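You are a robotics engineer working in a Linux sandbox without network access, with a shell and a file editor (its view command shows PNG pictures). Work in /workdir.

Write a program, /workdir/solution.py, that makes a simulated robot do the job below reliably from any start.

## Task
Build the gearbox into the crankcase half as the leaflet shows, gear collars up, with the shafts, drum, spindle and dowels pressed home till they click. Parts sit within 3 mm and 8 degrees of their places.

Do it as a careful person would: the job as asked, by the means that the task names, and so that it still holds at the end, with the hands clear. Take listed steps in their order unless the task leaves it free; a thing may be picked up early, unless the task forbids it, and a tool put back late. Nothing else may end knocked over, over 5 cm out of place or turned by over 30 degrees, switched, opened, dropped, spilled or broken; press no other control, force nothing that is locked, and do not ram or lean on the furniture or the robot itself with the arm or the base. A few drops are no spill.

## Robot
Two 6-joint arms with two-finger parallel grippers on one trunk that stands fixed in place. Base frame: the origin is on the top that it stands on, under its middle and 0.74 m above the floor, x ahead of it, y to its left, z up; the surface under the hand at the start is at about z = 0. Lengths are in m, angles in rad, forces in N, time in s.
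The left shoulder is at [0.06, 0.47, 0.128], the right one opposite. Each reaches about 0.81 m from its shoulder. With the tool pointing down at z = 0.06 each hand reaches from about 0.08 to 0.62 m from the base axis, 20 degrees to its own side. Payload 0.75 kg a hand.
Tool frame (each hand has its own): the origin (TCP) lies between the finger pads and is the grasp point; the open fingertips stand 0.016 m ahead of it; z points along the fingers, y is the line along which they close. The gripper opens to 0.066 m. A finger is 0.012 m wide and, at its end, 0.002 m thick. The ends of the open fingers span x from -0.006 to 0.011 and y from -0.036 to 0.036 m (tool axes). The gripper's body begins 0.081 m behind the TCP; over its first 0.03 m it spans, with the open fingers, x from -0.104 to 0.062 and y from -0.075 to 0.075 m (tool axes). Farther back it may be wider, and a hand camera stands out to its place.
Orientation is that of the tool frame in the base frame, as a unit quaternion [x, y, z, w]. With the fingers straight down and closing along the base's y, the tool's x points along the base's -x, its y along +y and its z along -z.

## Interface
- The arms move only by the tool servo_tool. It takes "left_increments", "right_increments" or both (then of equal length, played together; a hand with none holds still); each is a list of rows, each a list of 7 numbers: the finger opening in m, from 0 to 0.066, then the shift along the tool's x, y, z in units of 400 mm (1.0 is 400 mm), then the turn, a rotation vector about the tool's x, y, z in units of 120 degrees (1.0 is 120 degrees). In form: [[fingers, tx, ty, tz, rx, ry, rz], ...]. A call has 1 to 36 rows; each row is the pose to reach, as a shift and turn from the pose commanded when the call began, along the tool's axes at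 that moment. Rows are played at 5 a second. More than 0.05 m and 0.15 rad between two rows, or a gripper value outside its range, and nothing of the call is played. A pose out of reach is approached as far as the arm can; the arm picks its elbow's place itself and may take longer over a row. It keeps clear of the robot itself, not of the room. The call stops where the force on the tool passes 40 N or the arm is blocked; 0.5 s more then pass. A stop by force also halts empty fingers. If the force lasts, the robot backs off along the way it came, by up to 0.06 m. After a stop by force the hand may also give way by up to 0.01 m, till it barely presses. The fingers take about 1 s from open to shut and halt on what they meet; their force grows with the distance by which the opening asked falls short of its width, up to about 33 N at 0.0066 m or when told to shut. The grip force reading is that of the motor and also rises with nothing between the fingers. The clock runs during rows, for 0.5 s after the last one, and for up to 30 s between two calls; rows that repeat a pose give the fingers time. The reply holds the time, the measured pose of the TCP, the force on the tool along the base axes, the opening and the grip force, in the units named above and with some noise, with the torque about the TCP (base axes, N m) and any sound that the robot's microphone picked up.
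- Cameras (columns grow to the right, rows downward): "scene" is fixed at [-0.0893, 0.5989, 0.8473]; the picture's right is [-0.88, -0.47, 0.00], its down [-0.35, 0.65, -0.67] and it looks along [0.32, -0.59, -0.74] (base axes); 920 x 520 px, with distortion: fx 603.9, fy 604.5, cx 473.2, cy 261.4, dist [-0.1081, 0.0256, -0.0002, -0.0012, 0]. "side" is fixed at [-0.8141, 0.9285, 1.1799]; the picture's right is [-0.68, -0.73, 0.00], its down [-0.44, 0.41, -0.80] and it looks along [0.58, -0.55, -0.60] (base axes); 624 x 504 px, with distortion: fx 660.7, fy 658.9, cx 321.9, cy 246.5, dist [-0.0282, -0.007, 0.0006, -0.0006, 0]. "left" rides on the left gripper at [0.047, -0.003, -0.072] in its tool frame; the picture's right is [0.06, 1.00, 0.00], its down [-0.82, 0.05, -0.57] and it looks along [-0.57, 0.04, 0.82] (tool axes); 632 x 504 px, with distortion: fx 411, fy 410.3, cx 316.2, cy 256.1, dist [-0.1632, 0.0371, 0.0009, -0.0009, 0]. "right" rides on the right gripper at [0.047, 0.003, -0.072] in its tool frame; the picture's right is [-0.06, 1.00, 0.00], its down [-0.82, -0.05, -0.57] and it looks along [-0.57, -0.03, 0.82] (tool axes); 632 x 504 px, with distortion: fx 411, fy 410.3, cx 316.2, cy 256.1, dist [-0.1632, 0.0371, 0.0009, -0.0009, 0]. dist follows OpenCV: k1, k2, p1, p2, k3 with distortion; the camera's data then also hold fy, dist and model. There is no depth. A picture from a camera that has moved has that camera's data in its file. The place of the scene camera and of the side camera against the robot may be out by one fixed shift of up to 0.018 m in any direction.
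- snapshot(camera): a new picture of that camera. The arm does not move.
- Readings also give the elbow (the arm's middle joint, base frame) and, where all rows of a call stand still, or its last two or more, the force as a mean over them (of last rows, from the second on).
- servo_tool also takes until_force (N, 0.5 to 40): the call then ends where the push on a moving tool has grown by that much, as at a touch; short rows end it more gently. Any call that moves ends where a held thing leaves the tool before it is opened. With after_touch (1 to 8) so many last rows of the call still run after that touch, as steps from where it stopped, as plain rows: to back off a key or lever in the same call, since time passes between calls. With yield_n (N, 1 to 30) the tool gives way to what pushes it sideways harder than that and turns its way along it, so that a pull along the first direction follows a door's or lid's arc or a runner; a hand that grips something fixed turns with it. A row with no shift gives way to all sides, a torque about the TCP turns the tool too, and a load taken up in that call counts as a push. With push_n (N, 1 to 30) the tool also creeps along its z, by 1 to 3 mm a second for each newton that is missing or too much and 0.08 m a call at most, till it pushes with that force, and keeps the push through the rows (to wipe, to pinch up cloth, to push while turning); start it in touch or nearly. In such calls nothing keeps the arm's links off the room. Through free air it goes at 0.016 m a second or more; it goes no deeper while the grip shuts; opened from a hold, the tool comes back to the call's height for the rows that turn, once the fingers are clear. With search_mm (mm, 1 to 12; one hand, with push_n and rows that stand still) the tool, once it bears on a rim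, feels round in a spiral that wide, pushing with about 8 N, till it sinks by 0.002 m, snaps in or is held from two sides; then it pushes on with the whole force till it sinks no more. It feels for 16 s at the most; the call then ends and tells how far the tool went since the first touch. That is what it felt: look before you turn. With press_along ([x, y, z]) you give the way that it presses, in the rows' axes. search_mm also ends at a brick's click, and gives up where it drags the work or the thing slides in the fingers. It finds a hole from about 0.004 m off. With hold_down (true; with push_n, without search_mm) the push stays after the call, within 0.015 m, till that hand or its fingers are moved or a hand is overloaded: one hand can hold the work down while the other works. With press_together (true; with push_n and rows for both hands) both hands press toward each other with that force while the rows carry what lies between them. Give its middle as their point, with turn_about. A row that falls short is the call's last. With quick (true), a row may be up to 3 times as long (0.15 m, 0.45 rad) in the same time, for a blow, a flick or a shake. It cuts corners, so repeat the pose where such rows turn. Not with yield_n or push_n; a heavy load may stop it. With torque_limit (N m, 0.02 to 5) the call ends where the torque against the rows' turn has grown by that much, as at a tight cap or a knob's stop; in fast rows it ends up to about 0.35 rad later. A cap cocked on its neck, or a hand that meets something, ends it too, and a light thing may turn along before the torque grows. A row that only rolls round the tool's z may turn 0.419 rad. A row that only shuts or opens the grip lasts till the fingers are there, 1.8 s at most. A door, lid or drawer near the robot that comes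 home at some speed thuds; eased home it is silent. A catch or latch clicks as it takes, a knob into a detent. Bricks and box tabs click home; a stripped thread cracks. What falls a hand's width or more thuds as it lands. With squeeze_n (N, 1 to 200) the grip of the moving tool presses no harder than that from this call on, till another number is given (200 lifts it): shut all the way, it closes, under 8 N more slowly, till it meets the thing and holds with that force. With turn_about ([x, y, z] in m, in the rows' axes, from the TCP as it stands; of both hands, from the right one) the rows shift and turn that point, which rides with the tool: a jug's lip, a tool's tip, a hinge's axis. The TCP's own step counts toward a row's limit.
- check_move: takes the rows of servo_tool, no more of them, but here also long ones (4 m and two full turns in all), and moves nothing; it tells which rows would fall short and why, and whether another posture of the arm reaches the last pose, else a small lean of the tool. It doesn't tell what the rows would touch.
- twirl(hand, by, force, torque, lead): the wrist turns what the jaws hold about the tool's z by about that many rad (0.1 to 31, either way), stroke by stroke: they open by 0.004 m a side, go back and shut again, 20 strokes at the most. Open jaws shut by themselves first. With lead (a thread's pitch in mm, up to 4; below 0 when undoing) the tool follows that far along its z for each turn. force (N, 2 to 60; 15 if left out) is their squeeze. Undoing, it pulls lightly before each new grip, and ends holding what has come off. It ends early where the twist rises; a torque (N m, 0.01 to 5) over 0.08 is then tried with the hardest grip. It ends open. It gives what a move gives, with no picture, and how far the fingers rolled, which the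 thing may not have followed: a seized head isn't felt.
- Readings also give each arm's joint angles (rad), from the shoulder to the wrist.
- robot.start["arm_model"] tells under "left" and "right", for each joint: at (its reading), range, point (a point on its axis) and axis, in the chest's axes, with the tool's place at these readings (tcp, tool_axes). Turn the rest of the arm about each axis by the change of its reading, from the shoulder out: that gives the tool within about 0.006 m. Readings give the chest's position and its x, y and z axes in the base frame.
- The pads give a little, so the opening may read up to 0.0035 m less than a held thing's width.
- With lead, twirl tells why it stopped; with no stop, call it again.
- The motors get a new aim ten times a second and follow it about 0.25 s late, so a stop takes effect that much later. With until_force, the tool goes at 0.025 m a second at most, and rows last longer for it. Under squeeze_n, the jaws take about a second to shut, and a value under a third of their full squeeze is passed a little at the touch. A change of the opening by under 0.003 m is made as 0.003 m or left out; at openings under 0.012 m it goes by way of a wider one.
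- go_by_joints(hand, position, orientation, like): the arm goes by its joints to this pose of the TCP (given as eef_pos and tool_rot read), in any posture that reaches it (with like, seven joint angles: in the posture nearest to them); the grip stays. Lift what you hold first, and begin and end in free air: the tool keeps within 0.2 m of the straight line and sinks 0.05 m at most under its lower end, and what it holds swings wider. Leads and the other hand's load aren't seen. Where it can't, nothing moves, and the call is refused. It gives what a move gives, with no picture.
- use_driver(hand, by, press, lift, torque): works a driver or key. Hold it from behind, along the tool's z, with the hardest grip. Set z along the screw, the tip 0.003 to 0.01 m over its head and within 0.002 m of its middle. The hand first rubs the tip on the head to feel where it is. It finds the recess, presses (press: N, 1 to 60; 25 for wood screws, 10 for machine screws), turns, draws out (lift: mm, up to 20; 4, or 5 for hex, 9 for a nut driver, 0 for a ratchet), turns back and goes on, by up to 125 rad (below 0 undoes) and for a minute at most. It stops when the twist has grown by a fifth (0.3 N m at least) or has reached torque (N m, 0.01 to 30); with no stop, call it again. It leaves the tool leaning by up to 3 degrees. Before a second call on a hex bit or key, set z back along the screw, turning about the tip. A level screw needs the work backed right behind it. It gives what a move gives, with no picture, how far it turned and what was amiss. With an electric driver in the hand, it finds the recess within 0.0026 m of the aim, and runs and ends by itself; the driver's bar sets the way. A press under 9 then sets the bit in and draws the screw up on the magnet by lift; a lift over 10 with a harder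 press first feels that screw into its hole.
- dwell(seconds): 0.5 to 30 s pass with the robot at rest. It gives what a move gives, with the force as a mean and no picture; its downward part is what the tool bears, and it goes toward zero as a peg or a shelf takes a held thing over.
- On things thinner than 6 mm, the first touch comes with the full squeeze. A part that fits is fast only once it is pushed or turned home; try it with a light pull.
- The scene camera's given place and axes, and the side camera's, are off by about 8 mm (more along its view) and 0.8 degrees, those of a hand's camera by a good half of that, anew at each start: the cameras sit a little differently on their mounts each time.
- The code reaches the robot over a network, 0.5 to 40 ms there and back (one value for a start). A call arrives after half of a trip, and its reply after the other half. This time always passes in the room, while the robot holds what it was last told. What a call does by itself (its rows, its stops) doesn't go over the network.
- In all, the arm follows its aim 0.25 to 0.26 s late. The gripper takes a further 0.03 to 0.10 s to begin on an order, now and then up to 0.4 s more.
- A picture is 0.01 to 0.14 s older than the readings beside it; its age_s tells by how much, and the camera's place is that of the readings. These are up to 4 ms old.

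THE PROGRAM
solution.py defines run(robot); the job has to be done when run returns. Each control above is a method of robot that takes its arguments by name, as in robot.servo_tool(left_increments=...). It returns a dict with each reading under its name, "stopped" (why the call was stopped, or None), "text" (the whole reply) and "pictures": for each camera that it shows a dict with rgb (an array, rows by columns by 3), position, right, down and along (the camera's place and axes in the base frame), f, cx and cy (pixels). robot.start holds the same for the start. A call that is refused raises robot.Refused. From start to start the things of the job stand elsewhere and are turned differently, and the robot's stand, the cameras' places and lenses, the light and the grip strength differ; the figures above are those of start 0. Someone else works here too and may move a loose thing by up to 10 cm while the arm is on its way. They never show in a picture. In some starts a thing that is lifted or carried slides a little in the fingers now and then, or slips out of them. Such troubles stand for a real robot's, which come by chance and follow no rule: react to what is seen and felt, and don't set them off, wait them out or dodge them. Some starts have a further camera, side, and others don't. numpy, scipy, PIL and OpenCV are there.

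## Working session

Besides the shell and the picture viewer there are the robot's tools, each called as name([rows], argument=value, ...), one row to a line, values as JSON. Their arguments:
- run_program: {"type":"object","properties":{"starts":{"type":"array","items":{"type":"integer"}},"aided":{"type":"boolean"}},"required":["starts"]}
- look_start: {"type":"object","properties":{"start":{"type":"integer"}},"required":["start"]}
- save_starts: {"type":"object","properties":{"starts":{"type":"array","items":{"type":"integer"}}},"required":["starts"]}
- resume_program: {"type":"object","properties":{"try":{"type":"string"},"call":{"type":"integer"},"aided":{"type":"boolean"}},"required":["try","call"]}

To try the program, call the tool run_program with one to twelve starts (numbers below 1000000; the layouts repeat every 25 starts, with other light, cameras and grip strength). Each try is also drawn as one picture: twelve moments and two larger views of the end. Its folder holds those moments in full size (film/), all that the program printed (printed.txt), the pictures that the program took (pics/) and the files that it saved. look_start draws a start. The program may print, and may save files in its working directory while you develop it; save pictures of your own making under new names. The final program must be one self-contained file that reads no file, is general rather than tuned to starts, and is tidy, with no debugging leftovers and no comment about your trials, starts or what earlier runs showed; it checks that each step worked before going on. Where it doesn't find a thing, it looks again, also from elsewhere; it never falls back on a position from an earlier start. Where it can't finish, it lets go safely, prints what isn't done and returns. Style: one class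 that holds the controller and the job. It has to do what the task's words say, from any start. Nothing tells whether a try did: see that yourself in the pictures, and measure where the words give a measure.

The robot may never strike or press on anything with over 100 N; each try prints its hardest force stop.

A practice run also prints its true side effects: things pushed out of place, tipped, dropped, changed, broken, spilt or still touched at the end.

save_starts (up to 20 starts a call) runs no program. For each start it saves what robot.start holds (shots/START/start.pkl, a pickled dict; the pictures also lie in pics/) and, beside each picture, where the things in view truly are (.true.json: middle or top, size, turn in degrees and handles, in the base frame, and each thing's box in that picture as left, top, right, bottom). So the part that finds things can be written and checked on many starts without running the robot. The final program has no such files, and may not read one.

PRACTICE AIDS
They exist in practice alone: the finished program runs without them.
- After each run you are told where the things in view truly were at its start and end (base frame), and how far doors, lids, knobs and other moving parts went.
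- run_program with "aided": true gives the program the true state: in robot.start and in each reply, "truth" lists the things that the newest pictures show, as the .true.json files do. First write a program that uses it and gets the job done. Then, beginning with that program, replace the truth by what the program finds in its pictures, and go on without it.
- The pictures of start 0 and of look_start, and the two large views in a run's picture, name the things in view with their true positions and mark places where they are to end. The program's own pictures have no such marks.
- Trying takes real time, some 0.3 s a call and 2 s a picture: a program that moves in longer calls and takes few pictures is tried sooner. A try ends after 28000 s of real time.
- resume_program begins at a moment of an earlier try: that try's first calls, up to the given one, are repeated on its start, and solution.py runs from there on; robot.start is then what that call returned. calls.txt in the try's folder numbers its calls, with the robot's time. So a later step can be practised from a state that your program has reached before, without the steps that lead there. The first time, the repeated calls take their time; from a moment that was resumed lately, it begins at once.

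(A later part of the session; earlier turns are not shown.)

View /workdir/tmp/m.png

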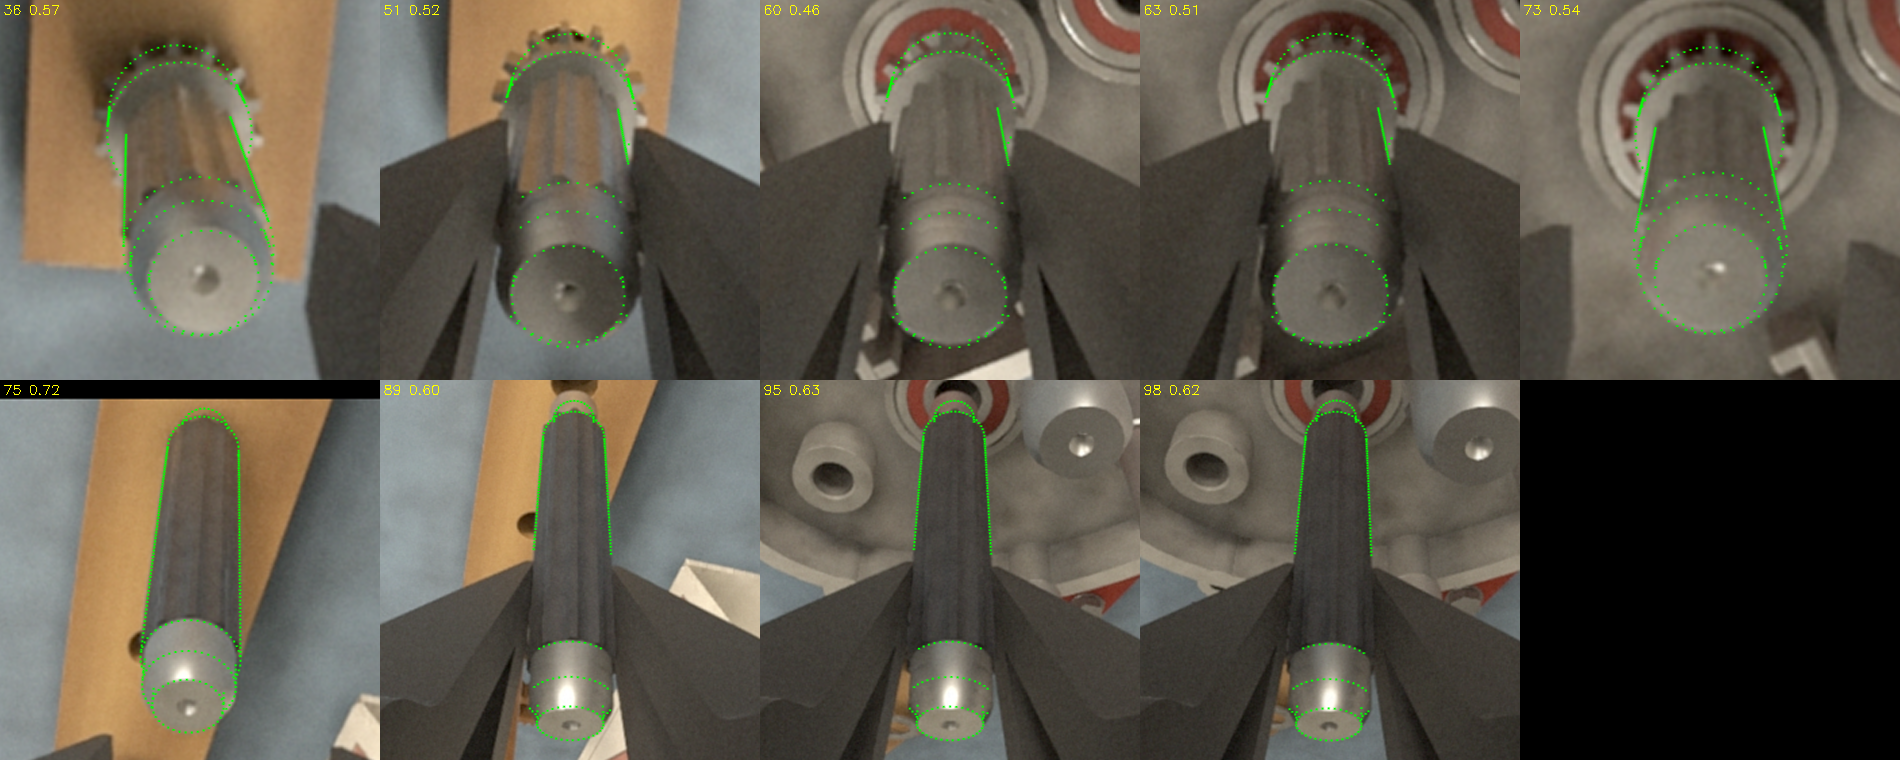

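```bash
cd /workdir; ls; wc -l *.py
```

```text
__pycache__
an1.py
ba0.py
ba1.py
ba2.py
ba3.py
dev.py
exp.py
fr.py
fr2.py
gearbox.py
harness.py
kf.py
kin.py
mont.py
pics
plot.py
runs
shots
show.py
solution.py
start0
tmp
truthworld.py
vis.py
   14 an1.py
   24 ba0.py
   84 ba1.py
   44 ba2.py
   28 ba3.py
   70 dev.py
   45 exp.py
   10 fr.py
   20 fr2.py
  821 gearbox.py
   19 harness.py
   41 kf.py
   16 kin.py
   18 mont.py
   13 plot.py
   20 show.py
   12 solution.py
   27 truthworld.py
   23 vis.py
 1349 total
```

```bash
cd /workdir; sed -n 1,520p gearbox.py
```

```text
"""Builds the gearbox into the crankcase half, in the leaflet's order.

Lengths are in millimetres, angles in radians, and poses are 4 x 4 matrices in the base frame.
"""
from types import SimpleNamespace as Record

import cv2
import numpy as np
from scipy.ndimage import map_coordinates
from scipy.optimize import least_squares

DEG = np.pi / 180
X, Y, Z = np.eye(3)


# ---------------------------------------------------------------- poses

def shift(x=0.0, y=0.0, z=0.0):
    pose = np.eye(4)
    pose[:3, 3] = x, y, z
    return pose


def turn(rotation_vector):
    pose = np.eye(4)
    pose[:3, :3] = cv2.Rodrigues(np.asarray(rotation_vector, float))[0]
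    return pose


def motion(twist):
    """The pose for a shift and a rotation vector."""
    pose = turn(twist[3:])
    pose[:3, 3] = twist[:3]
    return pose


def twist_of(pose):
    rotation = pose[:3, :3]
    axis = np.array([rotation[2, 1] - rotation[1, 2], rotation[0, 2] - rotation[2, 0],
                     rotation[1, 0] - rotation[0, 1]]) / 2
    sine, cosine = np.linalg.norm(axis), (np.trace(rotation) - 1) / 2
    if cosine < -0.99:
        return np.r_[pose[:3, 3], cv2.Rodrigues(rotation)[0].ravel()]
    return np.r_[pose[:3, 3], axis * (np.arctan2(sine, cosine) / max(sine, 1e-12))]


def inverse(pose):
    result = np.eye(4)
    result[:3, :3] = pose[:3, :3].T
    result[:3, 3] = -pose[:3, 3] @ pose[:3, :3]
    return result


def carry(pose, points):
    return np.asarray(points, float) @ pose[:3, :3].T + pose[:3, 3]


def unit(vectors):
    return vectors / np.maximum(np.linalg.norm(vectors, axis=-1, keepdims=True), 1e-12)


def pointing_down(heading=0.0, lean=0.0):
    """The tool's attitude; with a lean above zero the fingertips lead along the heading."""
    return turn(Z * heading) @ turn(Y * (np.pi - lean))


# ---------------------------------------------------------------- the arms

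SIDE = {"left": -1, "right": 1}
OTHER = {"left": "right", "right": "left"}
SHOULDER = {"left": np.array([60.0, 470.0, 127.9]), "right": np.array([60.0, -470.0, 127.9])}
UPPER_ARM, FOREARM, WRIST_TO_TCP = np.array([59.5, 0.0, 300.0]), 300.0, 199.7
JOINT_RANGE = np.array([[-3.05, -1.81, 0.30, -3.05, 0.20, -3.05], [3.05, 1.22, 3.10, 3.05, 2.19, 3.05]])
JOINT_PLAY = np.array([4.0, 10.0, 2.5, 1.5, 1.0, 2.5]) * 1e-3
JOINT_SAG = np.array([0.0, 2.4, 2.6, 6.0, 2.0, 0.0]) * 1e-3
JOINT_STIFFNESS = np.array([70.0, 200.0, 220.0, 45.0, 75.0, 24.0])
CAMERA_MOUNT = {"left": motion(np.r_[47.0, -3.4, -71.3, np.array([-28.04, -26.46, 83.54]) * DEG]),
                "right": motion(np.r_[46.9, 2.5, -71.7, np.array([-26.82, -28.52, 90.14]) * DEG])}


def arm_chain(hand, joints):
    """The tool's pose, and a point on each joint's axis with that axis."""
    axes = np.array([Z * SIDE[hand], Y, Y, Z * SIDE[hand], Y, Z * SIDE[hand]])
    links = (SHOULDER[hand], np.zeros(3), UPPER_ARM, Z * FOREARM, np.zeros(3), np.zeros(3))
    pose, points, directions = np.eye(4), [], []
    for link, axis, angle in zip(links, axes, joints):
        pose = pose @ motion(np.r_[link, axis * angle])
        points.append(pose[:3, 3])
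        directions.append(pose[:3, :3] @ axis)
    return pose @ shift(z=WRIST_TO_TCP), np.array(points), np.array(directions)


def arm_joints(hand, pose):
    """The elbow-up joint angles for a tool pose; a pose out of reach gives a stretched elbow."""
    wrist = pose[:3, 3] - WRIST_TO_TCP * pose[:3, 2] - SHOULDER[hand]
    upper, crook = np.linalg.norm(UPPER_ARM), np.arctan2(UPPER_ARM[0], UPPER_ARM[2])
    bearing = np.arctan2(wrist[1], wrist[0])
    bend = np.arccos(np.clip((wrist @ wrist - upper ** 2 - FOREARM ** 2) / (2 * upper * FOREARM), -1, 1))
    pitch = (np.arctan2(np.hypot(wrist[0], wrist[1]), wrist[2])
             - np.arctan2(FOREARM * np.sin(bend), upper + FOREARM * np.cos(bend)))
    rest = (turn(Z * bearing) @ turn(Y * (pitch + bend))).T @ pose
    side = SIDE[hand]
    return np.array([bearing * side, pitch - crook, bend + crook, np.arctan2(rest[1, 2], rest[0, 2]) * side,
                     np.arccos(np.clip(rest[2, 2], -1, 1)), np.arctan2(rest[2, 1], -rest[2, 0]) * side])


def within_reach(hand, pose):
    """The pose, drawn toward the shoulder at its own height if it lies too far out."""
    wrist = pose[:3, 3] - WRIST_TO_TCP * pose[:3, 2] - SHOULDER[hand]
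    spread = np.hypot(wrist[0], wrist[1])
    excess = max(0.0, 1 - np.sqrt(max(598 ** 2 - wrist[2] ** 2, 1.0)) / spread)
    return shift(*(-excess * wrist[:2])) @ pose


def joint_margin(joints):
    return min((joints - JOINT_RANGE[0]).min(), (JOINT_RANGE[1] - joints).min())


def gravity_torque(hand, joints):
    """The arm's own weight on each joint, in newton metres."""
    tool, points, axes = arm_chain(hand, joints)
    torque = np.zeros(6)
    for mass, centre, carried_by in ((0.8, 0.3 * points[1] + 0.7 * points[2], 2),
                                     (0.9, 0.5 * (points[2] + points[3]), 3),
                                     (0.9, carry(tool, [-10, 0, -125]), 6)):
        lever = centre - points[:carried_by]
        torque[:carried_by] += 9.81e-3 * mass * (lever[:, 0] * axes[:carried_by, 1] - lever[:, 1] * axes[:carried_by, 0])
    return torque


# ---------------------------------------------------------------- shapes

def disc(radius, bottom, top, x=0.0, y=0.0):
    """A solid is an upright prism: centre, yaw, half length, half width, corner radius, bottom, top."""
    return x, y, 0.0, 0.0, 0.0, radius, bottom, top


def block(start, end, width, bottom, top):
    (x, y), (dx, dy) = np.add(start, end) / 2, np.subtract(end, start)
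    return x, y, np.arctan2(dy, dx), np.hypot(dx, dy) / 2, width / 2, 0.0, bottom, top


def wall(corners, width, bottom, top):
    return [block(start, end, width, bottom, top) for start, end in zip(corners, corners[1:])]


def distances(solids, points):
    """The signed distance from each point to the nearest of the solids."""
    x, y, yaw, length, width, radius, bottom, top = np.asarray(solids, np.float32).T
    points = np.asarray(points, np.float32)
    dx, dy = points[..., :1] - x, points[..., 1:2] - y
    along = abs(dx * np.cos(yaw) + dy * np.sin(yaw)) - length
    across = abs(dy * np.cos(yaw) - dx * np.sin(yaw)) - width
    flat = np.hypot(np.maximum(along, 0), np.maximum(across, 0)) + np.minimum(np.maximum(along, across), 0) - radius
    tall = np.maximum(points[..., 2:] - top, bottom - points[..., 2:])
    return (np.hypot(np.maximum(flat, 0), np.maximum(tall, 0)) + np.minimum(np.maximum(flat, tall), 0)).min(-1)


def outline(solid, spacing):
    """Points round a solid's footprint, and their outward normals."""
    x, y, yaw, length, width, radius = solid[:6]
    if radius:
        angles = np.linspace(0, 2 * np.pi, int(2 * np.pi * radius / spacing) + 4, endpoint=False)
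        normals = np.c_[np.cos(angles), np.sin(angles), 0 * angles]
        return [x, y, 0] + radius * normals, normals
    corners = np.array([[1, 1, 0], [-1, 1, 0], [-1, -1, 0], [1, -1, 0]]) * [length, width, 0]
    sides = [np.linspace(a, b, int(np.linalg.norm(b - a) / spacing) + 1, endpoint=False)
             for a, b in zip(corners, np.roll(corners, -1, 0))]
    normals = np.concatenate([np.tile(normal, (len(side), 1)) for side, normal in zip(sides, (Y, -X, -Y, X))])
    return carry(shift(x, y) @ turn(Z * yaw), np.concatenate(sides)), carry(turn(Z * yaw), normals)


def skin(solids, spacing):
    """Points on the sides of the solids."""
    return np.concatenate([outline(solid, spacing)[0] + Z * height for solid in solids
                           for height in np.linspace(solid[6], solid[7], int((solid[7] - solid[6]) / spacing) + 2)])


def finger_slice(z):
    """The finger's extent along the tool's x and, from its pad outward, along y."""
    sections = np.array([[-72, -30, 24, 8, 30], [-50, -33, 29, 7, 27], [-20, -20, 18, 3.5, 18],
                         [0, -11, 13, 1, 10], [16, -4.5, 9.5, 0, 2.5]])
    return [np.interp(z, sections[:, 0], column) for column in sections[:, 1:].T]


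def finger_skin():
    slices = []
    for z in (16, 13, 10, 6, 2, -2, -7, -12, -18, -25, -32, -40, -48, -56, -64, -72):
        back, front, inner, outer = finger_slice(z)
        middle = (inner + outer) / 2
        slices.append(outline(block((back, middle), (front, middle), outer - inner, z, z), 4.5 - z / 16)[0] + Z * z)
    return np.concatenate(slices)


FINGER = finger_skin()
FINGER_FACE = np.array([[x, 0, z] for z in np.arange(-24, 16.1, 1.0) for x in np.linspace(*finger_slice(z)[:2], 12)])
HAND_BODY = np.concatenate([
    skin([block((-38, 0), (30, 0), 158, -108, -71), block((20, 0), (64, 0), 26, -125, -68),
          block((-122, 0), (-45, 0), 58, -150, -87), block((-18, 0), (10, 0), 130, -72, -71),
          block((-100, 0), (-65, 0), 20, -88, -87)], 13),
    skin([block((-52, 0), (32, 0), 76, -235, -110)], 24)])


def hand_skin(opening):
    finger = FINGER + Y * opening / 2
    return np.concatenate([finger, finger * [1, -1, 1], HAND_BODY])


def pinch_pose(x, y, low, high, attitude):
    """The tool pose whose pads reach down to `low` and, up to `high`, are centred on the place."""
    face = carry(attitude, FINGER_FACE)
    lowest = face[:, 2].min()
    centre = face[face[:, 2] <= lowest + high - low].mean(0)
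    return shift(x - centre[0], y - centre[1], low - lowest) @ attitude


# ---------------------------------------------------------------- the parts

def model(kind, solids, bore=0.0, **more):
    """A part as it stands when built in, with its origin on its axis at its foot."""
    return Record(kind=kind, solids=np.array(solids), skin=skin(solids, 6), bore=bore,
                  height=max(solid[7] for solid in solids), radius=max(solid[5] for solid in solids), **more)


def gear(diameter, collar, height, colour):
    return model("gear", [disc(diameter / 2, 0, 10), disc(collar / 2, 10, height)], 7.5, colour=colour)


PRONG = [(47, 14.7), (39, 14.7), (30.5, 11), (25.5, 3)]
MODELS = {
    "mainshaft": model("shaft", [disc(5, 0, 10), disc(10, 10, 26), disc(7.4, 26, 79), disc(6.7, 79, 85), disc(5, 85, 89)], colour="grey"),
    "countershaft": model("shaft", [disc(5, 0, 10), disc(7.4, 10, 79), disc(6.7, 79, 85), disc(5, 85, 89)], colour="dark"),
    "kick spindle": model("shaft", [disc(5, 0, 10), disc(11, 10, 13), disc(7.4, 13, 103)], colour="brown"),
    "largest countershaft gear": gear(58, 24, 16, "dark"),
    "large countershaft gear": gear(52, 24, 16, "dark"),
    "small countershaft gear": gear(46, 24, 16, "dark"),
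    "smallest countershaft gear": gear(37, 24, 13, "dark"),
    "small mainshaft gear": gear(26, 21, 16, "grey"),
    "medium mainshaft gear": gear(32, 23, 16, "grey"),
    "large mainshaft gear": gear(42, 23, 13, "grey"),
    "kick pinion": model("gear", [disc(14.5, 0, 10)], 7.5, colour="brown"),
    "shift fork": model("fork", [disc(8, 0, 16), block((5, 0), (27, 0), 11.5, 0, 4), *wall(PRONG, 4.3, 0, 4),
                                 *wall(np.multiply(PRONG, [1, -1]), 4.3, 0, 4)], 5.3, colour="yellow"),
    "thrust washer": model("washer", [disc(13, 0, 2)], 7.7, colour="grey"),
    "shift drum": model("drum", [disc(5, 0, 10), disc(15, 10, 70), disc(5.5, 70, 80)], colour="grey"),
    "oil strainer": model("strainer", [block((-18, 0), (18, 0), 5, 0, 34)], colour="dark"),
    "case dowel": model("dowel", [disc(5, 0, 20)], 3.5, colour="grey")}

MAIN, COUNTER, RAIL, SPINDLE = (0, 0), (0, -40), (35.5, -20), (-23.7, -77.9)
# The leaflet's steps: the part, its seat in the case (place, height, yaw) and the height where it enters.
STEPS = (
    ("mainshaft", MAIN, 30, 0, 40), ("countershaft", COUNTER, 30, 0, 40),
    ("largest countershaft gear", COUNTER, 40, 0, 119),
    ("small mainshaft gear", MAIN, 56, 0, 119), ("large countershaft gear", COUNTER, 56, 0, 119),
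    ("shift fork", RAIL, 66, -150.6, 106),
    ("medium mainshaft gear", MAIN, 72, 0, 119), ("small countershaft gear", COUNTER, 72, 0, 119),
    ("shift fork", RAIL, 82, 150.6, 106),
    ("large mainshaft gear", MAIN, 88, 0, 119), ("smallest countershaft gear", COUNTER, 88, 0, 119),
    ("thrust washer", MAIN, 101, 0, 119), ("thrust washer", COUNTER, 101, 0, 119),
    ("kick spindle", SPINDLE, 30, 0, 40), ("shift drum", (63, -20), 30, 0, 40),
    ("kick pinion", SPINDLE, 43, 0, 133), ("oil strainer", (-43.2, 22), 22, 90, 44),
    ("case dowel", (-50, 72), 45, 0, 55), ("case dowel", (52, -94), 45, 0, 55))

RIM = [(-59, -75), (-60, 0), (-56, 50), (-47, 85), (-30, 106), (0, 114), (30, 108), (48, 90), (55, 60), (63, 30),
       (82, 5), (87, -20), (81, -55), (62, -86), (35, -100), (-10, -111), (-40, -104), (-54, -92), (-59, -75)]
CASE = [block((-80, -2.5), (110, -2.5), 265, 0, 8), block((-55, -5), (50, -5), 190, 0, 22), *wall(RIM, 9, 0, 54),
        disc(19.5, 0, 40, *MAIN), disc(19.5, 0, 40, *COUNTER), disc(33.5, 0, 39, 6, 72), disc(12, 0, 40, *SPINDLE),
        disc(12, 0, 40, 63, -20), disc(10, 0, 55, -50, 72), disc(10, 0, 55, 52, -94),
        disc(6.5, 0, 66, *RAIL), disc(5, 0, 106, *RAIL),
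        block((-43.2, 0), (-43.2, 8), 13, 0, 44), block((-43.2, 36), (-43.2, 44), 13, 0, 44),
        *(disc(7, 0, 54, *lug) for lug in ((-62, 33), (-62, -77), (-12, -113), (75, -58), (87, 2), (55, 72), (42, 101), (-14, 114))),
        *(disc(8, 0, 15, x, y) for x in (-68, 98) for y in (-123, 118))]
ROBOT = [disc(54, 0, 65), disc(42, 0, 130), disc(28, 0, 260, -20),
         *(disc(radius, 0, top, *SHOULDER[hand][:2]) for hand in SIDE for radius, top in ((108, 16), (72, 90), (64, 200)))]
SHAFT_RACK = [block((-103, 0), (110, 0), 46, 0, 16)]
WASHER_RACK = [block((-72, -7), (64, -7), 90, 0, 16), block((-33, 4), (-33, 36), 7, 0, 24),
               block((23, 4), (23, 36), 7, 0, 24), block((10, -28), (56, -28), 18, 0, 24)]


# ---------------------------------------------------------------- pictures

def project(view, points):
    local = carry(inverse(view.camera), points)
    depth = np.maximum(local[..., 2], 1.0)
    x, y = np.clip(local[..., 0] / depth, -1.4, 1.4), np.clip(local[..., 1] / depth, -1.4, 1.4)
    k1, k2, p1, p2 = view.distortion[:4]
    r2 = x * x + y * y
    gain = 1 + k1 * r2 + k2 * r2 * r2
    bent = np.stack([x * gain + 2 * p1 * x * y + p2 * (r2 + 2 * x * x),
                     y * gain + p1 * (r2 + 2 * y * y) + 2 * p2 * x * y], -1)
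    return bent * view.focal + view.centre


def sight_lines(view, pixels):
    matrix = np.array([[view.focal[0], 0, view.centre[0]], [0, view.focal[1], view.centre[1]], [0, 0, 1]])
    flat = cv2.undistortPointsIter(np.asarray(pixels, float).reshape(-1, 1, 2), matrix, view.distortion,
                                   None, None, (cv2.TERM_CRITERIA_COUNT, 12, 0)).reshape(-1, 2)
    return np.c_[flat, np.ones(len(flat))] @ view.camera[:3, :3].T


def onto_level(view, pixels, height):
    lines, eye = sight_lines(view, pixels), view.camera[:3, 3]
    return eye + lines * ((height - eye[2]) / np.minimum(lines[:, 2], -1e-3))[:, None]


def sample(image, pixels):
    return map_coordinates(image, [pixels[..., 1], pixels[..., 0]], order=1, mode="nearest")


def colour_channels(rgb):
    red, green, blue = cv2.split(cv2.GaussianBlur(rgb.astype(np.float32), (0, 0), 0.7))
    return {"light": np.log((red + green + blue) / 3 + 8), "red": 2 * (red - green) / (red + green + 16),
            "blue": 2 * (blue - red) / (blue + red + 16)}


def finger_mask(view):
    mask = np.zeros(view.rgb.shape[:2], np.uint8)
    camera = Record(**{**vars(view), "camera": inverse(view.tool) @ view.camera})
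    for side in (1, -1):
        finger = (FINGER[FINGER[:, 2] > -58] + Y * (view.width / 2 - 0.3)) * [1, side, 1]
        cv2.fillConvexPoly(mask, cv2.convexHull(project(camera, finger).astype(np.int32)), 1)
    return cv2.dilate(mask, np.ones((5, 5), np.uint8)) > 0


def edge_field(view):
    """Edge strength and direction at each pixel, as a complex number of twice the normal's angle."""
    if not hasattr(view, "edges"):
        field = 0
        for name, gain in (("light", 1.0), ("red", 1.3), ("blue", 1.6)):
            smooth = cv2.GaussianBlur(view.channels[name], (0, 0), 0.5 if name == "light" else 0.9)
            field = field + (gain / 8 * (cv2.Sobel(smooth, -1, 1, 0) + 1j * cv2.Sobel(smooth, -1, 0, 1))) ** 2
        view.hidden = finger_mask(view)
        view.edges = np.where(view.hidden, 0, field).astype(np.complex64)
    return view.edges


def visible_edges(view, shape, pose, spacing):
    """Points on the part's edges that the camera can see, in the part's frame, with their picture normals."""
    eye, points, tangents = carry(inverse(pose), view.camera[:3, 3]), [], []
    for index, solid in enumerate(shape.solids):
        rim, normals = outline(solid, spacing)
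        x, y, _, _, _, radius, bottom, top = solid
        groups = [(rim + Z * height, np.cross(Z, normals)) for height in (bottom, top)]
        span = np.hypot(eye[0] - x, eye[1] - y)
        if radius and span > radius:
            angles = np.arctan2(eye[1] - y, eye[0] - x) + np.array([-1, 1]) * np.arccos(radius / span)
            posts = np.c_[x + radius * np.cos(angles), y + radius * np.sin(angles), [0, 0]]
        else:
            posts = rim[(normals != np.roll(normals, 1, 0)).any(1)] if top - bottom > 10 and not radius else []
        heights = np.arange(bottom + spacing, top - spacing / 2, spacing)[:, None]
        groups += [(post + heights * Z, np.tile(Z, (len(heights), 1))) for post in posts]
        own, directions = (np.concatenate(column) for column in zip(*groups))
        if len(shape.solids) > 1:
            free = distances(np.delete(shape.solids, index, 0), own) > 0.3
            own, directions = own[free], directions[free]
        points.append(own)
        tangents.append(directions)
    for height in (0, shape.height) if shape.bore else ():
        rim, normals = outline(disc(shape.bore, 0, 0), spacing / 2)
        points.append(rim + Z * height)
        tangents.append(np.cross(Z, normals))
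    points, tangents = np.concatenate(points), np.concatenate(tangents)
    rays = points[:, None] + unit(eye - points)[:, None] * np.geomspace(1.2, 90, 16)[:, None]
    clear = (distances(shape.solids, rays) > -0.12).all(1)
    points, tangents = points[clear], tangents[clear]
    pixels = project(view, carry(pose, points))
    along = unit(project(view, carry(pose, points + 0.1 * tangents)) - pixels)
    edge_field(view)
    shown = (pixels > 4).all(1) & (pixels < np.array(view.rgb.shape[1::-1]) - 5).all(1)
    shown[shown] = ~view.hidden[tuple(pixels[shown].round().astype(int).T[::-1])]
    return points[shown], np.c_[along[:, 1], -along[:, 0]][shown]


def edge_match(view, pixels, normals):
    """How well the picture has an edge with these normals at these pixels, from -1 to 1, and its strength."""
    field = sample(edge_field(view), pixels)
    strength = (field * (normals[..., 0] - 1j * normals[..., 1]) ** 2).real
    return strength / (abs(field) + 0.025 ** 2), np.sqrt(np.maximum(strength, 0))


def fit_part(views, shape, pose, freedom):
    """Fits a part's edges to pictures, from a pose that may be off by a few of `freedom`'s twists.

    The twists are in the part's frame. Gives the pose and the share of its edges that were found.
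    """
    spacing = max(0.7, min(np.linalg.norm(view.camera[:3, 3] - pose[:3, 3]) for view in views) / 130)

    def linearised(weights):
        moved = pose @ motion(weights @ freedom)
        for view in views:
            points, normals = visible_edges(view, shape, moved, spacing)
            pixels = project(view, carry(moved, points))
            slopes = np.stack([project(view, carry(pose @ motion(weights @ freedom + 0.05 * twist), points)) - pixels
                               for twist in freedom], -1) / 0.05
            yield view, pixels, normals, slopes

    def refine(weights, reaches):
        for reach in reaches:
            rows, misses, trust = [], [], []
            for view, pixels, normals, slopes in linearised(weights):
                steps = np.arange(-reach - 0.5, reach + 0.6, 0.5)
                match, strength = edge_match(view, pixels[:, None] + steps[:, None] * normals[:, None], normals[:, None])
                middle = strength[:, 1:-1]
                peaks = (middle >= strength[:, :-2]) & (middle > strength[:, 2:]) & (match[:, 1:-1] > 0.3)
                merit = peaks * np.sqrt(middle) * match[:, 1:-1] / (1 + (steps[1:-1] / reach) ** 2)
                best, each = merit.argmax(1) + 1, np.arange(len(pixels))
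                before, peak, after = (strength[each, best + k] for k in (-1, 0, 1))
                misses.append(steps[best] + 0.25 * (before - after) / np.minimum(before - 2 * peak + after, -1e-9))
                trust.append(np.where(merit.max(1) > 0, match[each, best], 0))
                rows.append(np.einsum("nak,na->nk", slopes, normals))
            rows, misses, trust = map(np.concatenate, (rows, misses, trust))
            misses, step = np.where(trust > 0, misses, 0), np.zeros(len(freedom))
            for _ in range(4):
                weight = 0.3 * trust / (1 + ((misses - rows @ step) / (0.4 + reach / 5)) ** 2)
                step = np.linalg.solve(rows.T * weight @ rows + np.eye(len(freedom)), rows.T * weight @ misses - weights)
            weights = weights + step
        found = (trust * np.exp(-(misses - rows @ step) ** 2 / 2)).sum() / max(len(trust), 40)
        return found - 0.002 * weights @ weights, weights, found

    trials = np.random.default_rng(0).normal(size=(2500, len(freedom)))
    scores = -0.004 * (trials ** 2).sum(1)
    for view, pixels, normals, slopes in linearised(np.zeros(len(freedom))):
        some = slice(None, None, len(pixels) // 120 + 1)
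        field = edge_field(view) / (abs(edge_field(view)) + 0.025 ** 2)
        field = cv2.GaussianBlur(field.real, (0, 0), 1.5) + 1j * cv2.GaussianBlur(field.imag, (0, 0), 1.5)
        spots = (pixels[some] + np.einsum("nak,tk->tna", slopes[some], trials)).round().astype(int)
        values = field[spots[..., 1].clip(0, field.shape[0] - 1), spots[..., 0].clip(0, field.shape[1] - 1)]
        scores += (values @ (normals[some, 0] - 1j * normals[some, 1]) ** 2).real / max(values.shape[1], 30) / len(views)
    starts = [np.zeros(len(freedom)), *trials[np.argsort(-scores)[:3]]]
    _, weights, _ = max((refine(start, (4, 3, 2)) for start in starts), key=lambda result: result[0])
    _, weights, found = refine(weights, (2, 2))
    return pose @ motion(weights @ freedom), found


def freedoms(pose, frame, shifts, turns):
    """Twists of a part at `pose`, along and about the axes of another frame, of the sizes given."""
    local = inverse(pose) @ frame
    axes, origin = local[:3, :3].T, local[:3, 3]
    twists = [np.r_[axis * size, 0, 0, 0] for axis, size in zip(axes, shifts)]
    twists += [np.r_[np.cross(origin, axis), axis] * size * DEG for axis, size in zip(axes, turns)]
    return np.array([twist for twist in twists if twist.any()])


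# ---------------------------------------------------------------- the case

CASE_CIRCLES = (
    (0, 0, 40, 12.85, "red", -1), (0, 0, 40, 9.2, "red", 1), (0, -40, 40, 12.85, "red", -1), (0, -40, 40, 9.2, "red", 1),
    (6, 72, 38.3, 21.4, "red", -1), (6, 72, 38.3, 15.5, "red", 1), (0, 0, 40, 19.2, "light", -1),
    (0, -40, 40, 19.2, "light", -1), (6, 72, 38.3, 33.3, "light", -1), (-23.7, -77.9, 40, 12.1, "light", -1),
    (63, -20, 40, 12.1, "light", -1), (-50, 72, 55, 9.8, "light", -1), (52, -94, 55, 9.8, "light", -1))
PLATE = np.array([[-80.0, -135.0], [110.0, -135.0], [110.0, 130.0], [-80.0, 130.0]])
PLATE_TOP = 8.0


def case_edges(eye):
    """Edge samples of the case for an eye in its frame: points, outward normals, channels, signs."""
    angles = np.linspace(0, 2 * np.pi, 48, endpoint=False)
    spokes = np.c_[np.cos(angles), np.sin(angles), 0 * angles]
    groups = [(np.array([x, y, z]) + radius * spokes, spokes, channel, sign)
              for x, y, z, radius, channel, sign in CASE_CIRCLES]
    for start, end in zip(PLATE, np.roll(PLATE, -1, 0)):
        outward = unit(np.array([end[1] - start[1], start[0] - end[0], 0]))
        height = 0.0 if (eye[:2] - start) @ outward[:2] > 0 else PLATE_TOP
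        groups.append((np.linspace([*start, height], [*end, height], 32)[1:-1], np.tile(outward, (30, 1)), "red", -1))
    return (np.concatenate([group[0] for group in groups]), np.concatenate([group[1] for group in groups]),
            np.concatenate([[group[2]] * len(group[0]) for group in groups]),
            np.concatenate([[group[3]] * len(group[0]) for group in groups]))


def find_seals(view):
    """A rough pose of the case from the red seals of its two small bearings, or None."""
    contours, nesting = cv2.findContours((view.channels["red"] > 0.45).astype(np.uint8),
                                         cv2.RETR_CCOMP, cv2.CHAIN_APPROX_NONE)
    seals = []
    for hole, links in zip(contours, nesting[0] if contours else ()):
        if links[3] < 0 or len(hole) < 24 or not 0.25 < cv2.contourArea(hole) / cv2.contourArea(contours[links[3]]) < 0.75:
            continue
        rim = onto_level(view, contours[links[3]][:, 0], 40)[:, :2]
        centre = np.linalg.lstsq(np.c_[2 * rim, np.ones(len(rim))], (rim ** 2).sum(1), rcond=None)[0][:2]
        radii = np.linalg.norm(rim - centre, axis=1)
        if 9 < radii.mean() < 17 and radii.std() < 0.1 * radii.mean() and centre[0] < 520:
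            seals.append(centre)
    if len(seals) != 2:
        return None
    counter, main = sorted(seals, key=lambda centre: centre[1])
    step = main - counter
    if not 30 < np.linalg.norm(step) < 50:
        return None
    eye = view.camera[:3, 3]
    origin = eye + (np.r_[main, 40] - eye) * 40 / np.linalg.norm(step)
    return shift(*origin) @ turn(Z * np.arctan2(-step[0], step[1])) @ shift(z=-40)


def fit_case(view, pose):
    """Fits the case's edges from a rough pose; gives the pose and its covariance, or None."""
    for reach, count in ((4, 192), (8, 288), (8, None), (6, None), (4, None), (3, None), (2, None), (2, None)):
        points, normals, channels, signs = (item[:count] for item in case_edges(carry(inverse(pose), view.camera[:3, 3])))
        pixels = project(view, carry(pose, points))
        along = unit(project(view, carry(pose, points + 0.1 * np.cross(Z, normals))) - pixels)
        across = np.c_[along[:, 1], -along[:, 0]]
        across *= np.sign(((project(view, carry(pose, points + 0.1 * normals)) - pixels) * across).sum(1))[:, None]
        steps = np.arange(-reach - 1, reach + 1.1, 0.5)
        lines = pixels[:, None] + steps[:, None] * across[:, None]
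        profile = np.where((channels == "red")[:, None], sample(view.channels["red"], lines) / 2,
                           sample(view.channels["light"], lines))
        slope = (profile[:, 2:] - profile[:, :-2]) * signs[:, None]
        best = np.clip(slope.argmax(1), 1, slope.shape[1] - 2)
        before, peak, after = (slope[np.arange(len(best)), best + k] for k in (-1, 0, 1))
        offset = steps[1:-1][best] + 0.25 * (before - after) / np.minimum(before - 2 * peak + after, -1e-9)
        good = ((peak > 0.04) & (peak >= before) & (peak >= after) & (pixels > 3).all(1)
                & (pixels < np.array(view.rgb.shape[1::-1]) - 4).all(1))
        found = (pixels + offset[:, None] * across)[good]

        def misfit(twist):
            moved = project(view, carry(pose @ motion(twist * [1, 1, 1, .01, .01, .01]), points[good]))
            return np.r_[((moved - found) * across[good]).sum(1), 0.05 * twist]

        fit = least_squares(misfit, np.zeros(6), loss="cauchy", f_scale=max(0.3, reach / 6), max_nfev=12)
        pose = pose @ motion(fit.x * [1, 1, 1, .01, .01, .01])
    close = abs(fit.fun) < 0.5
```

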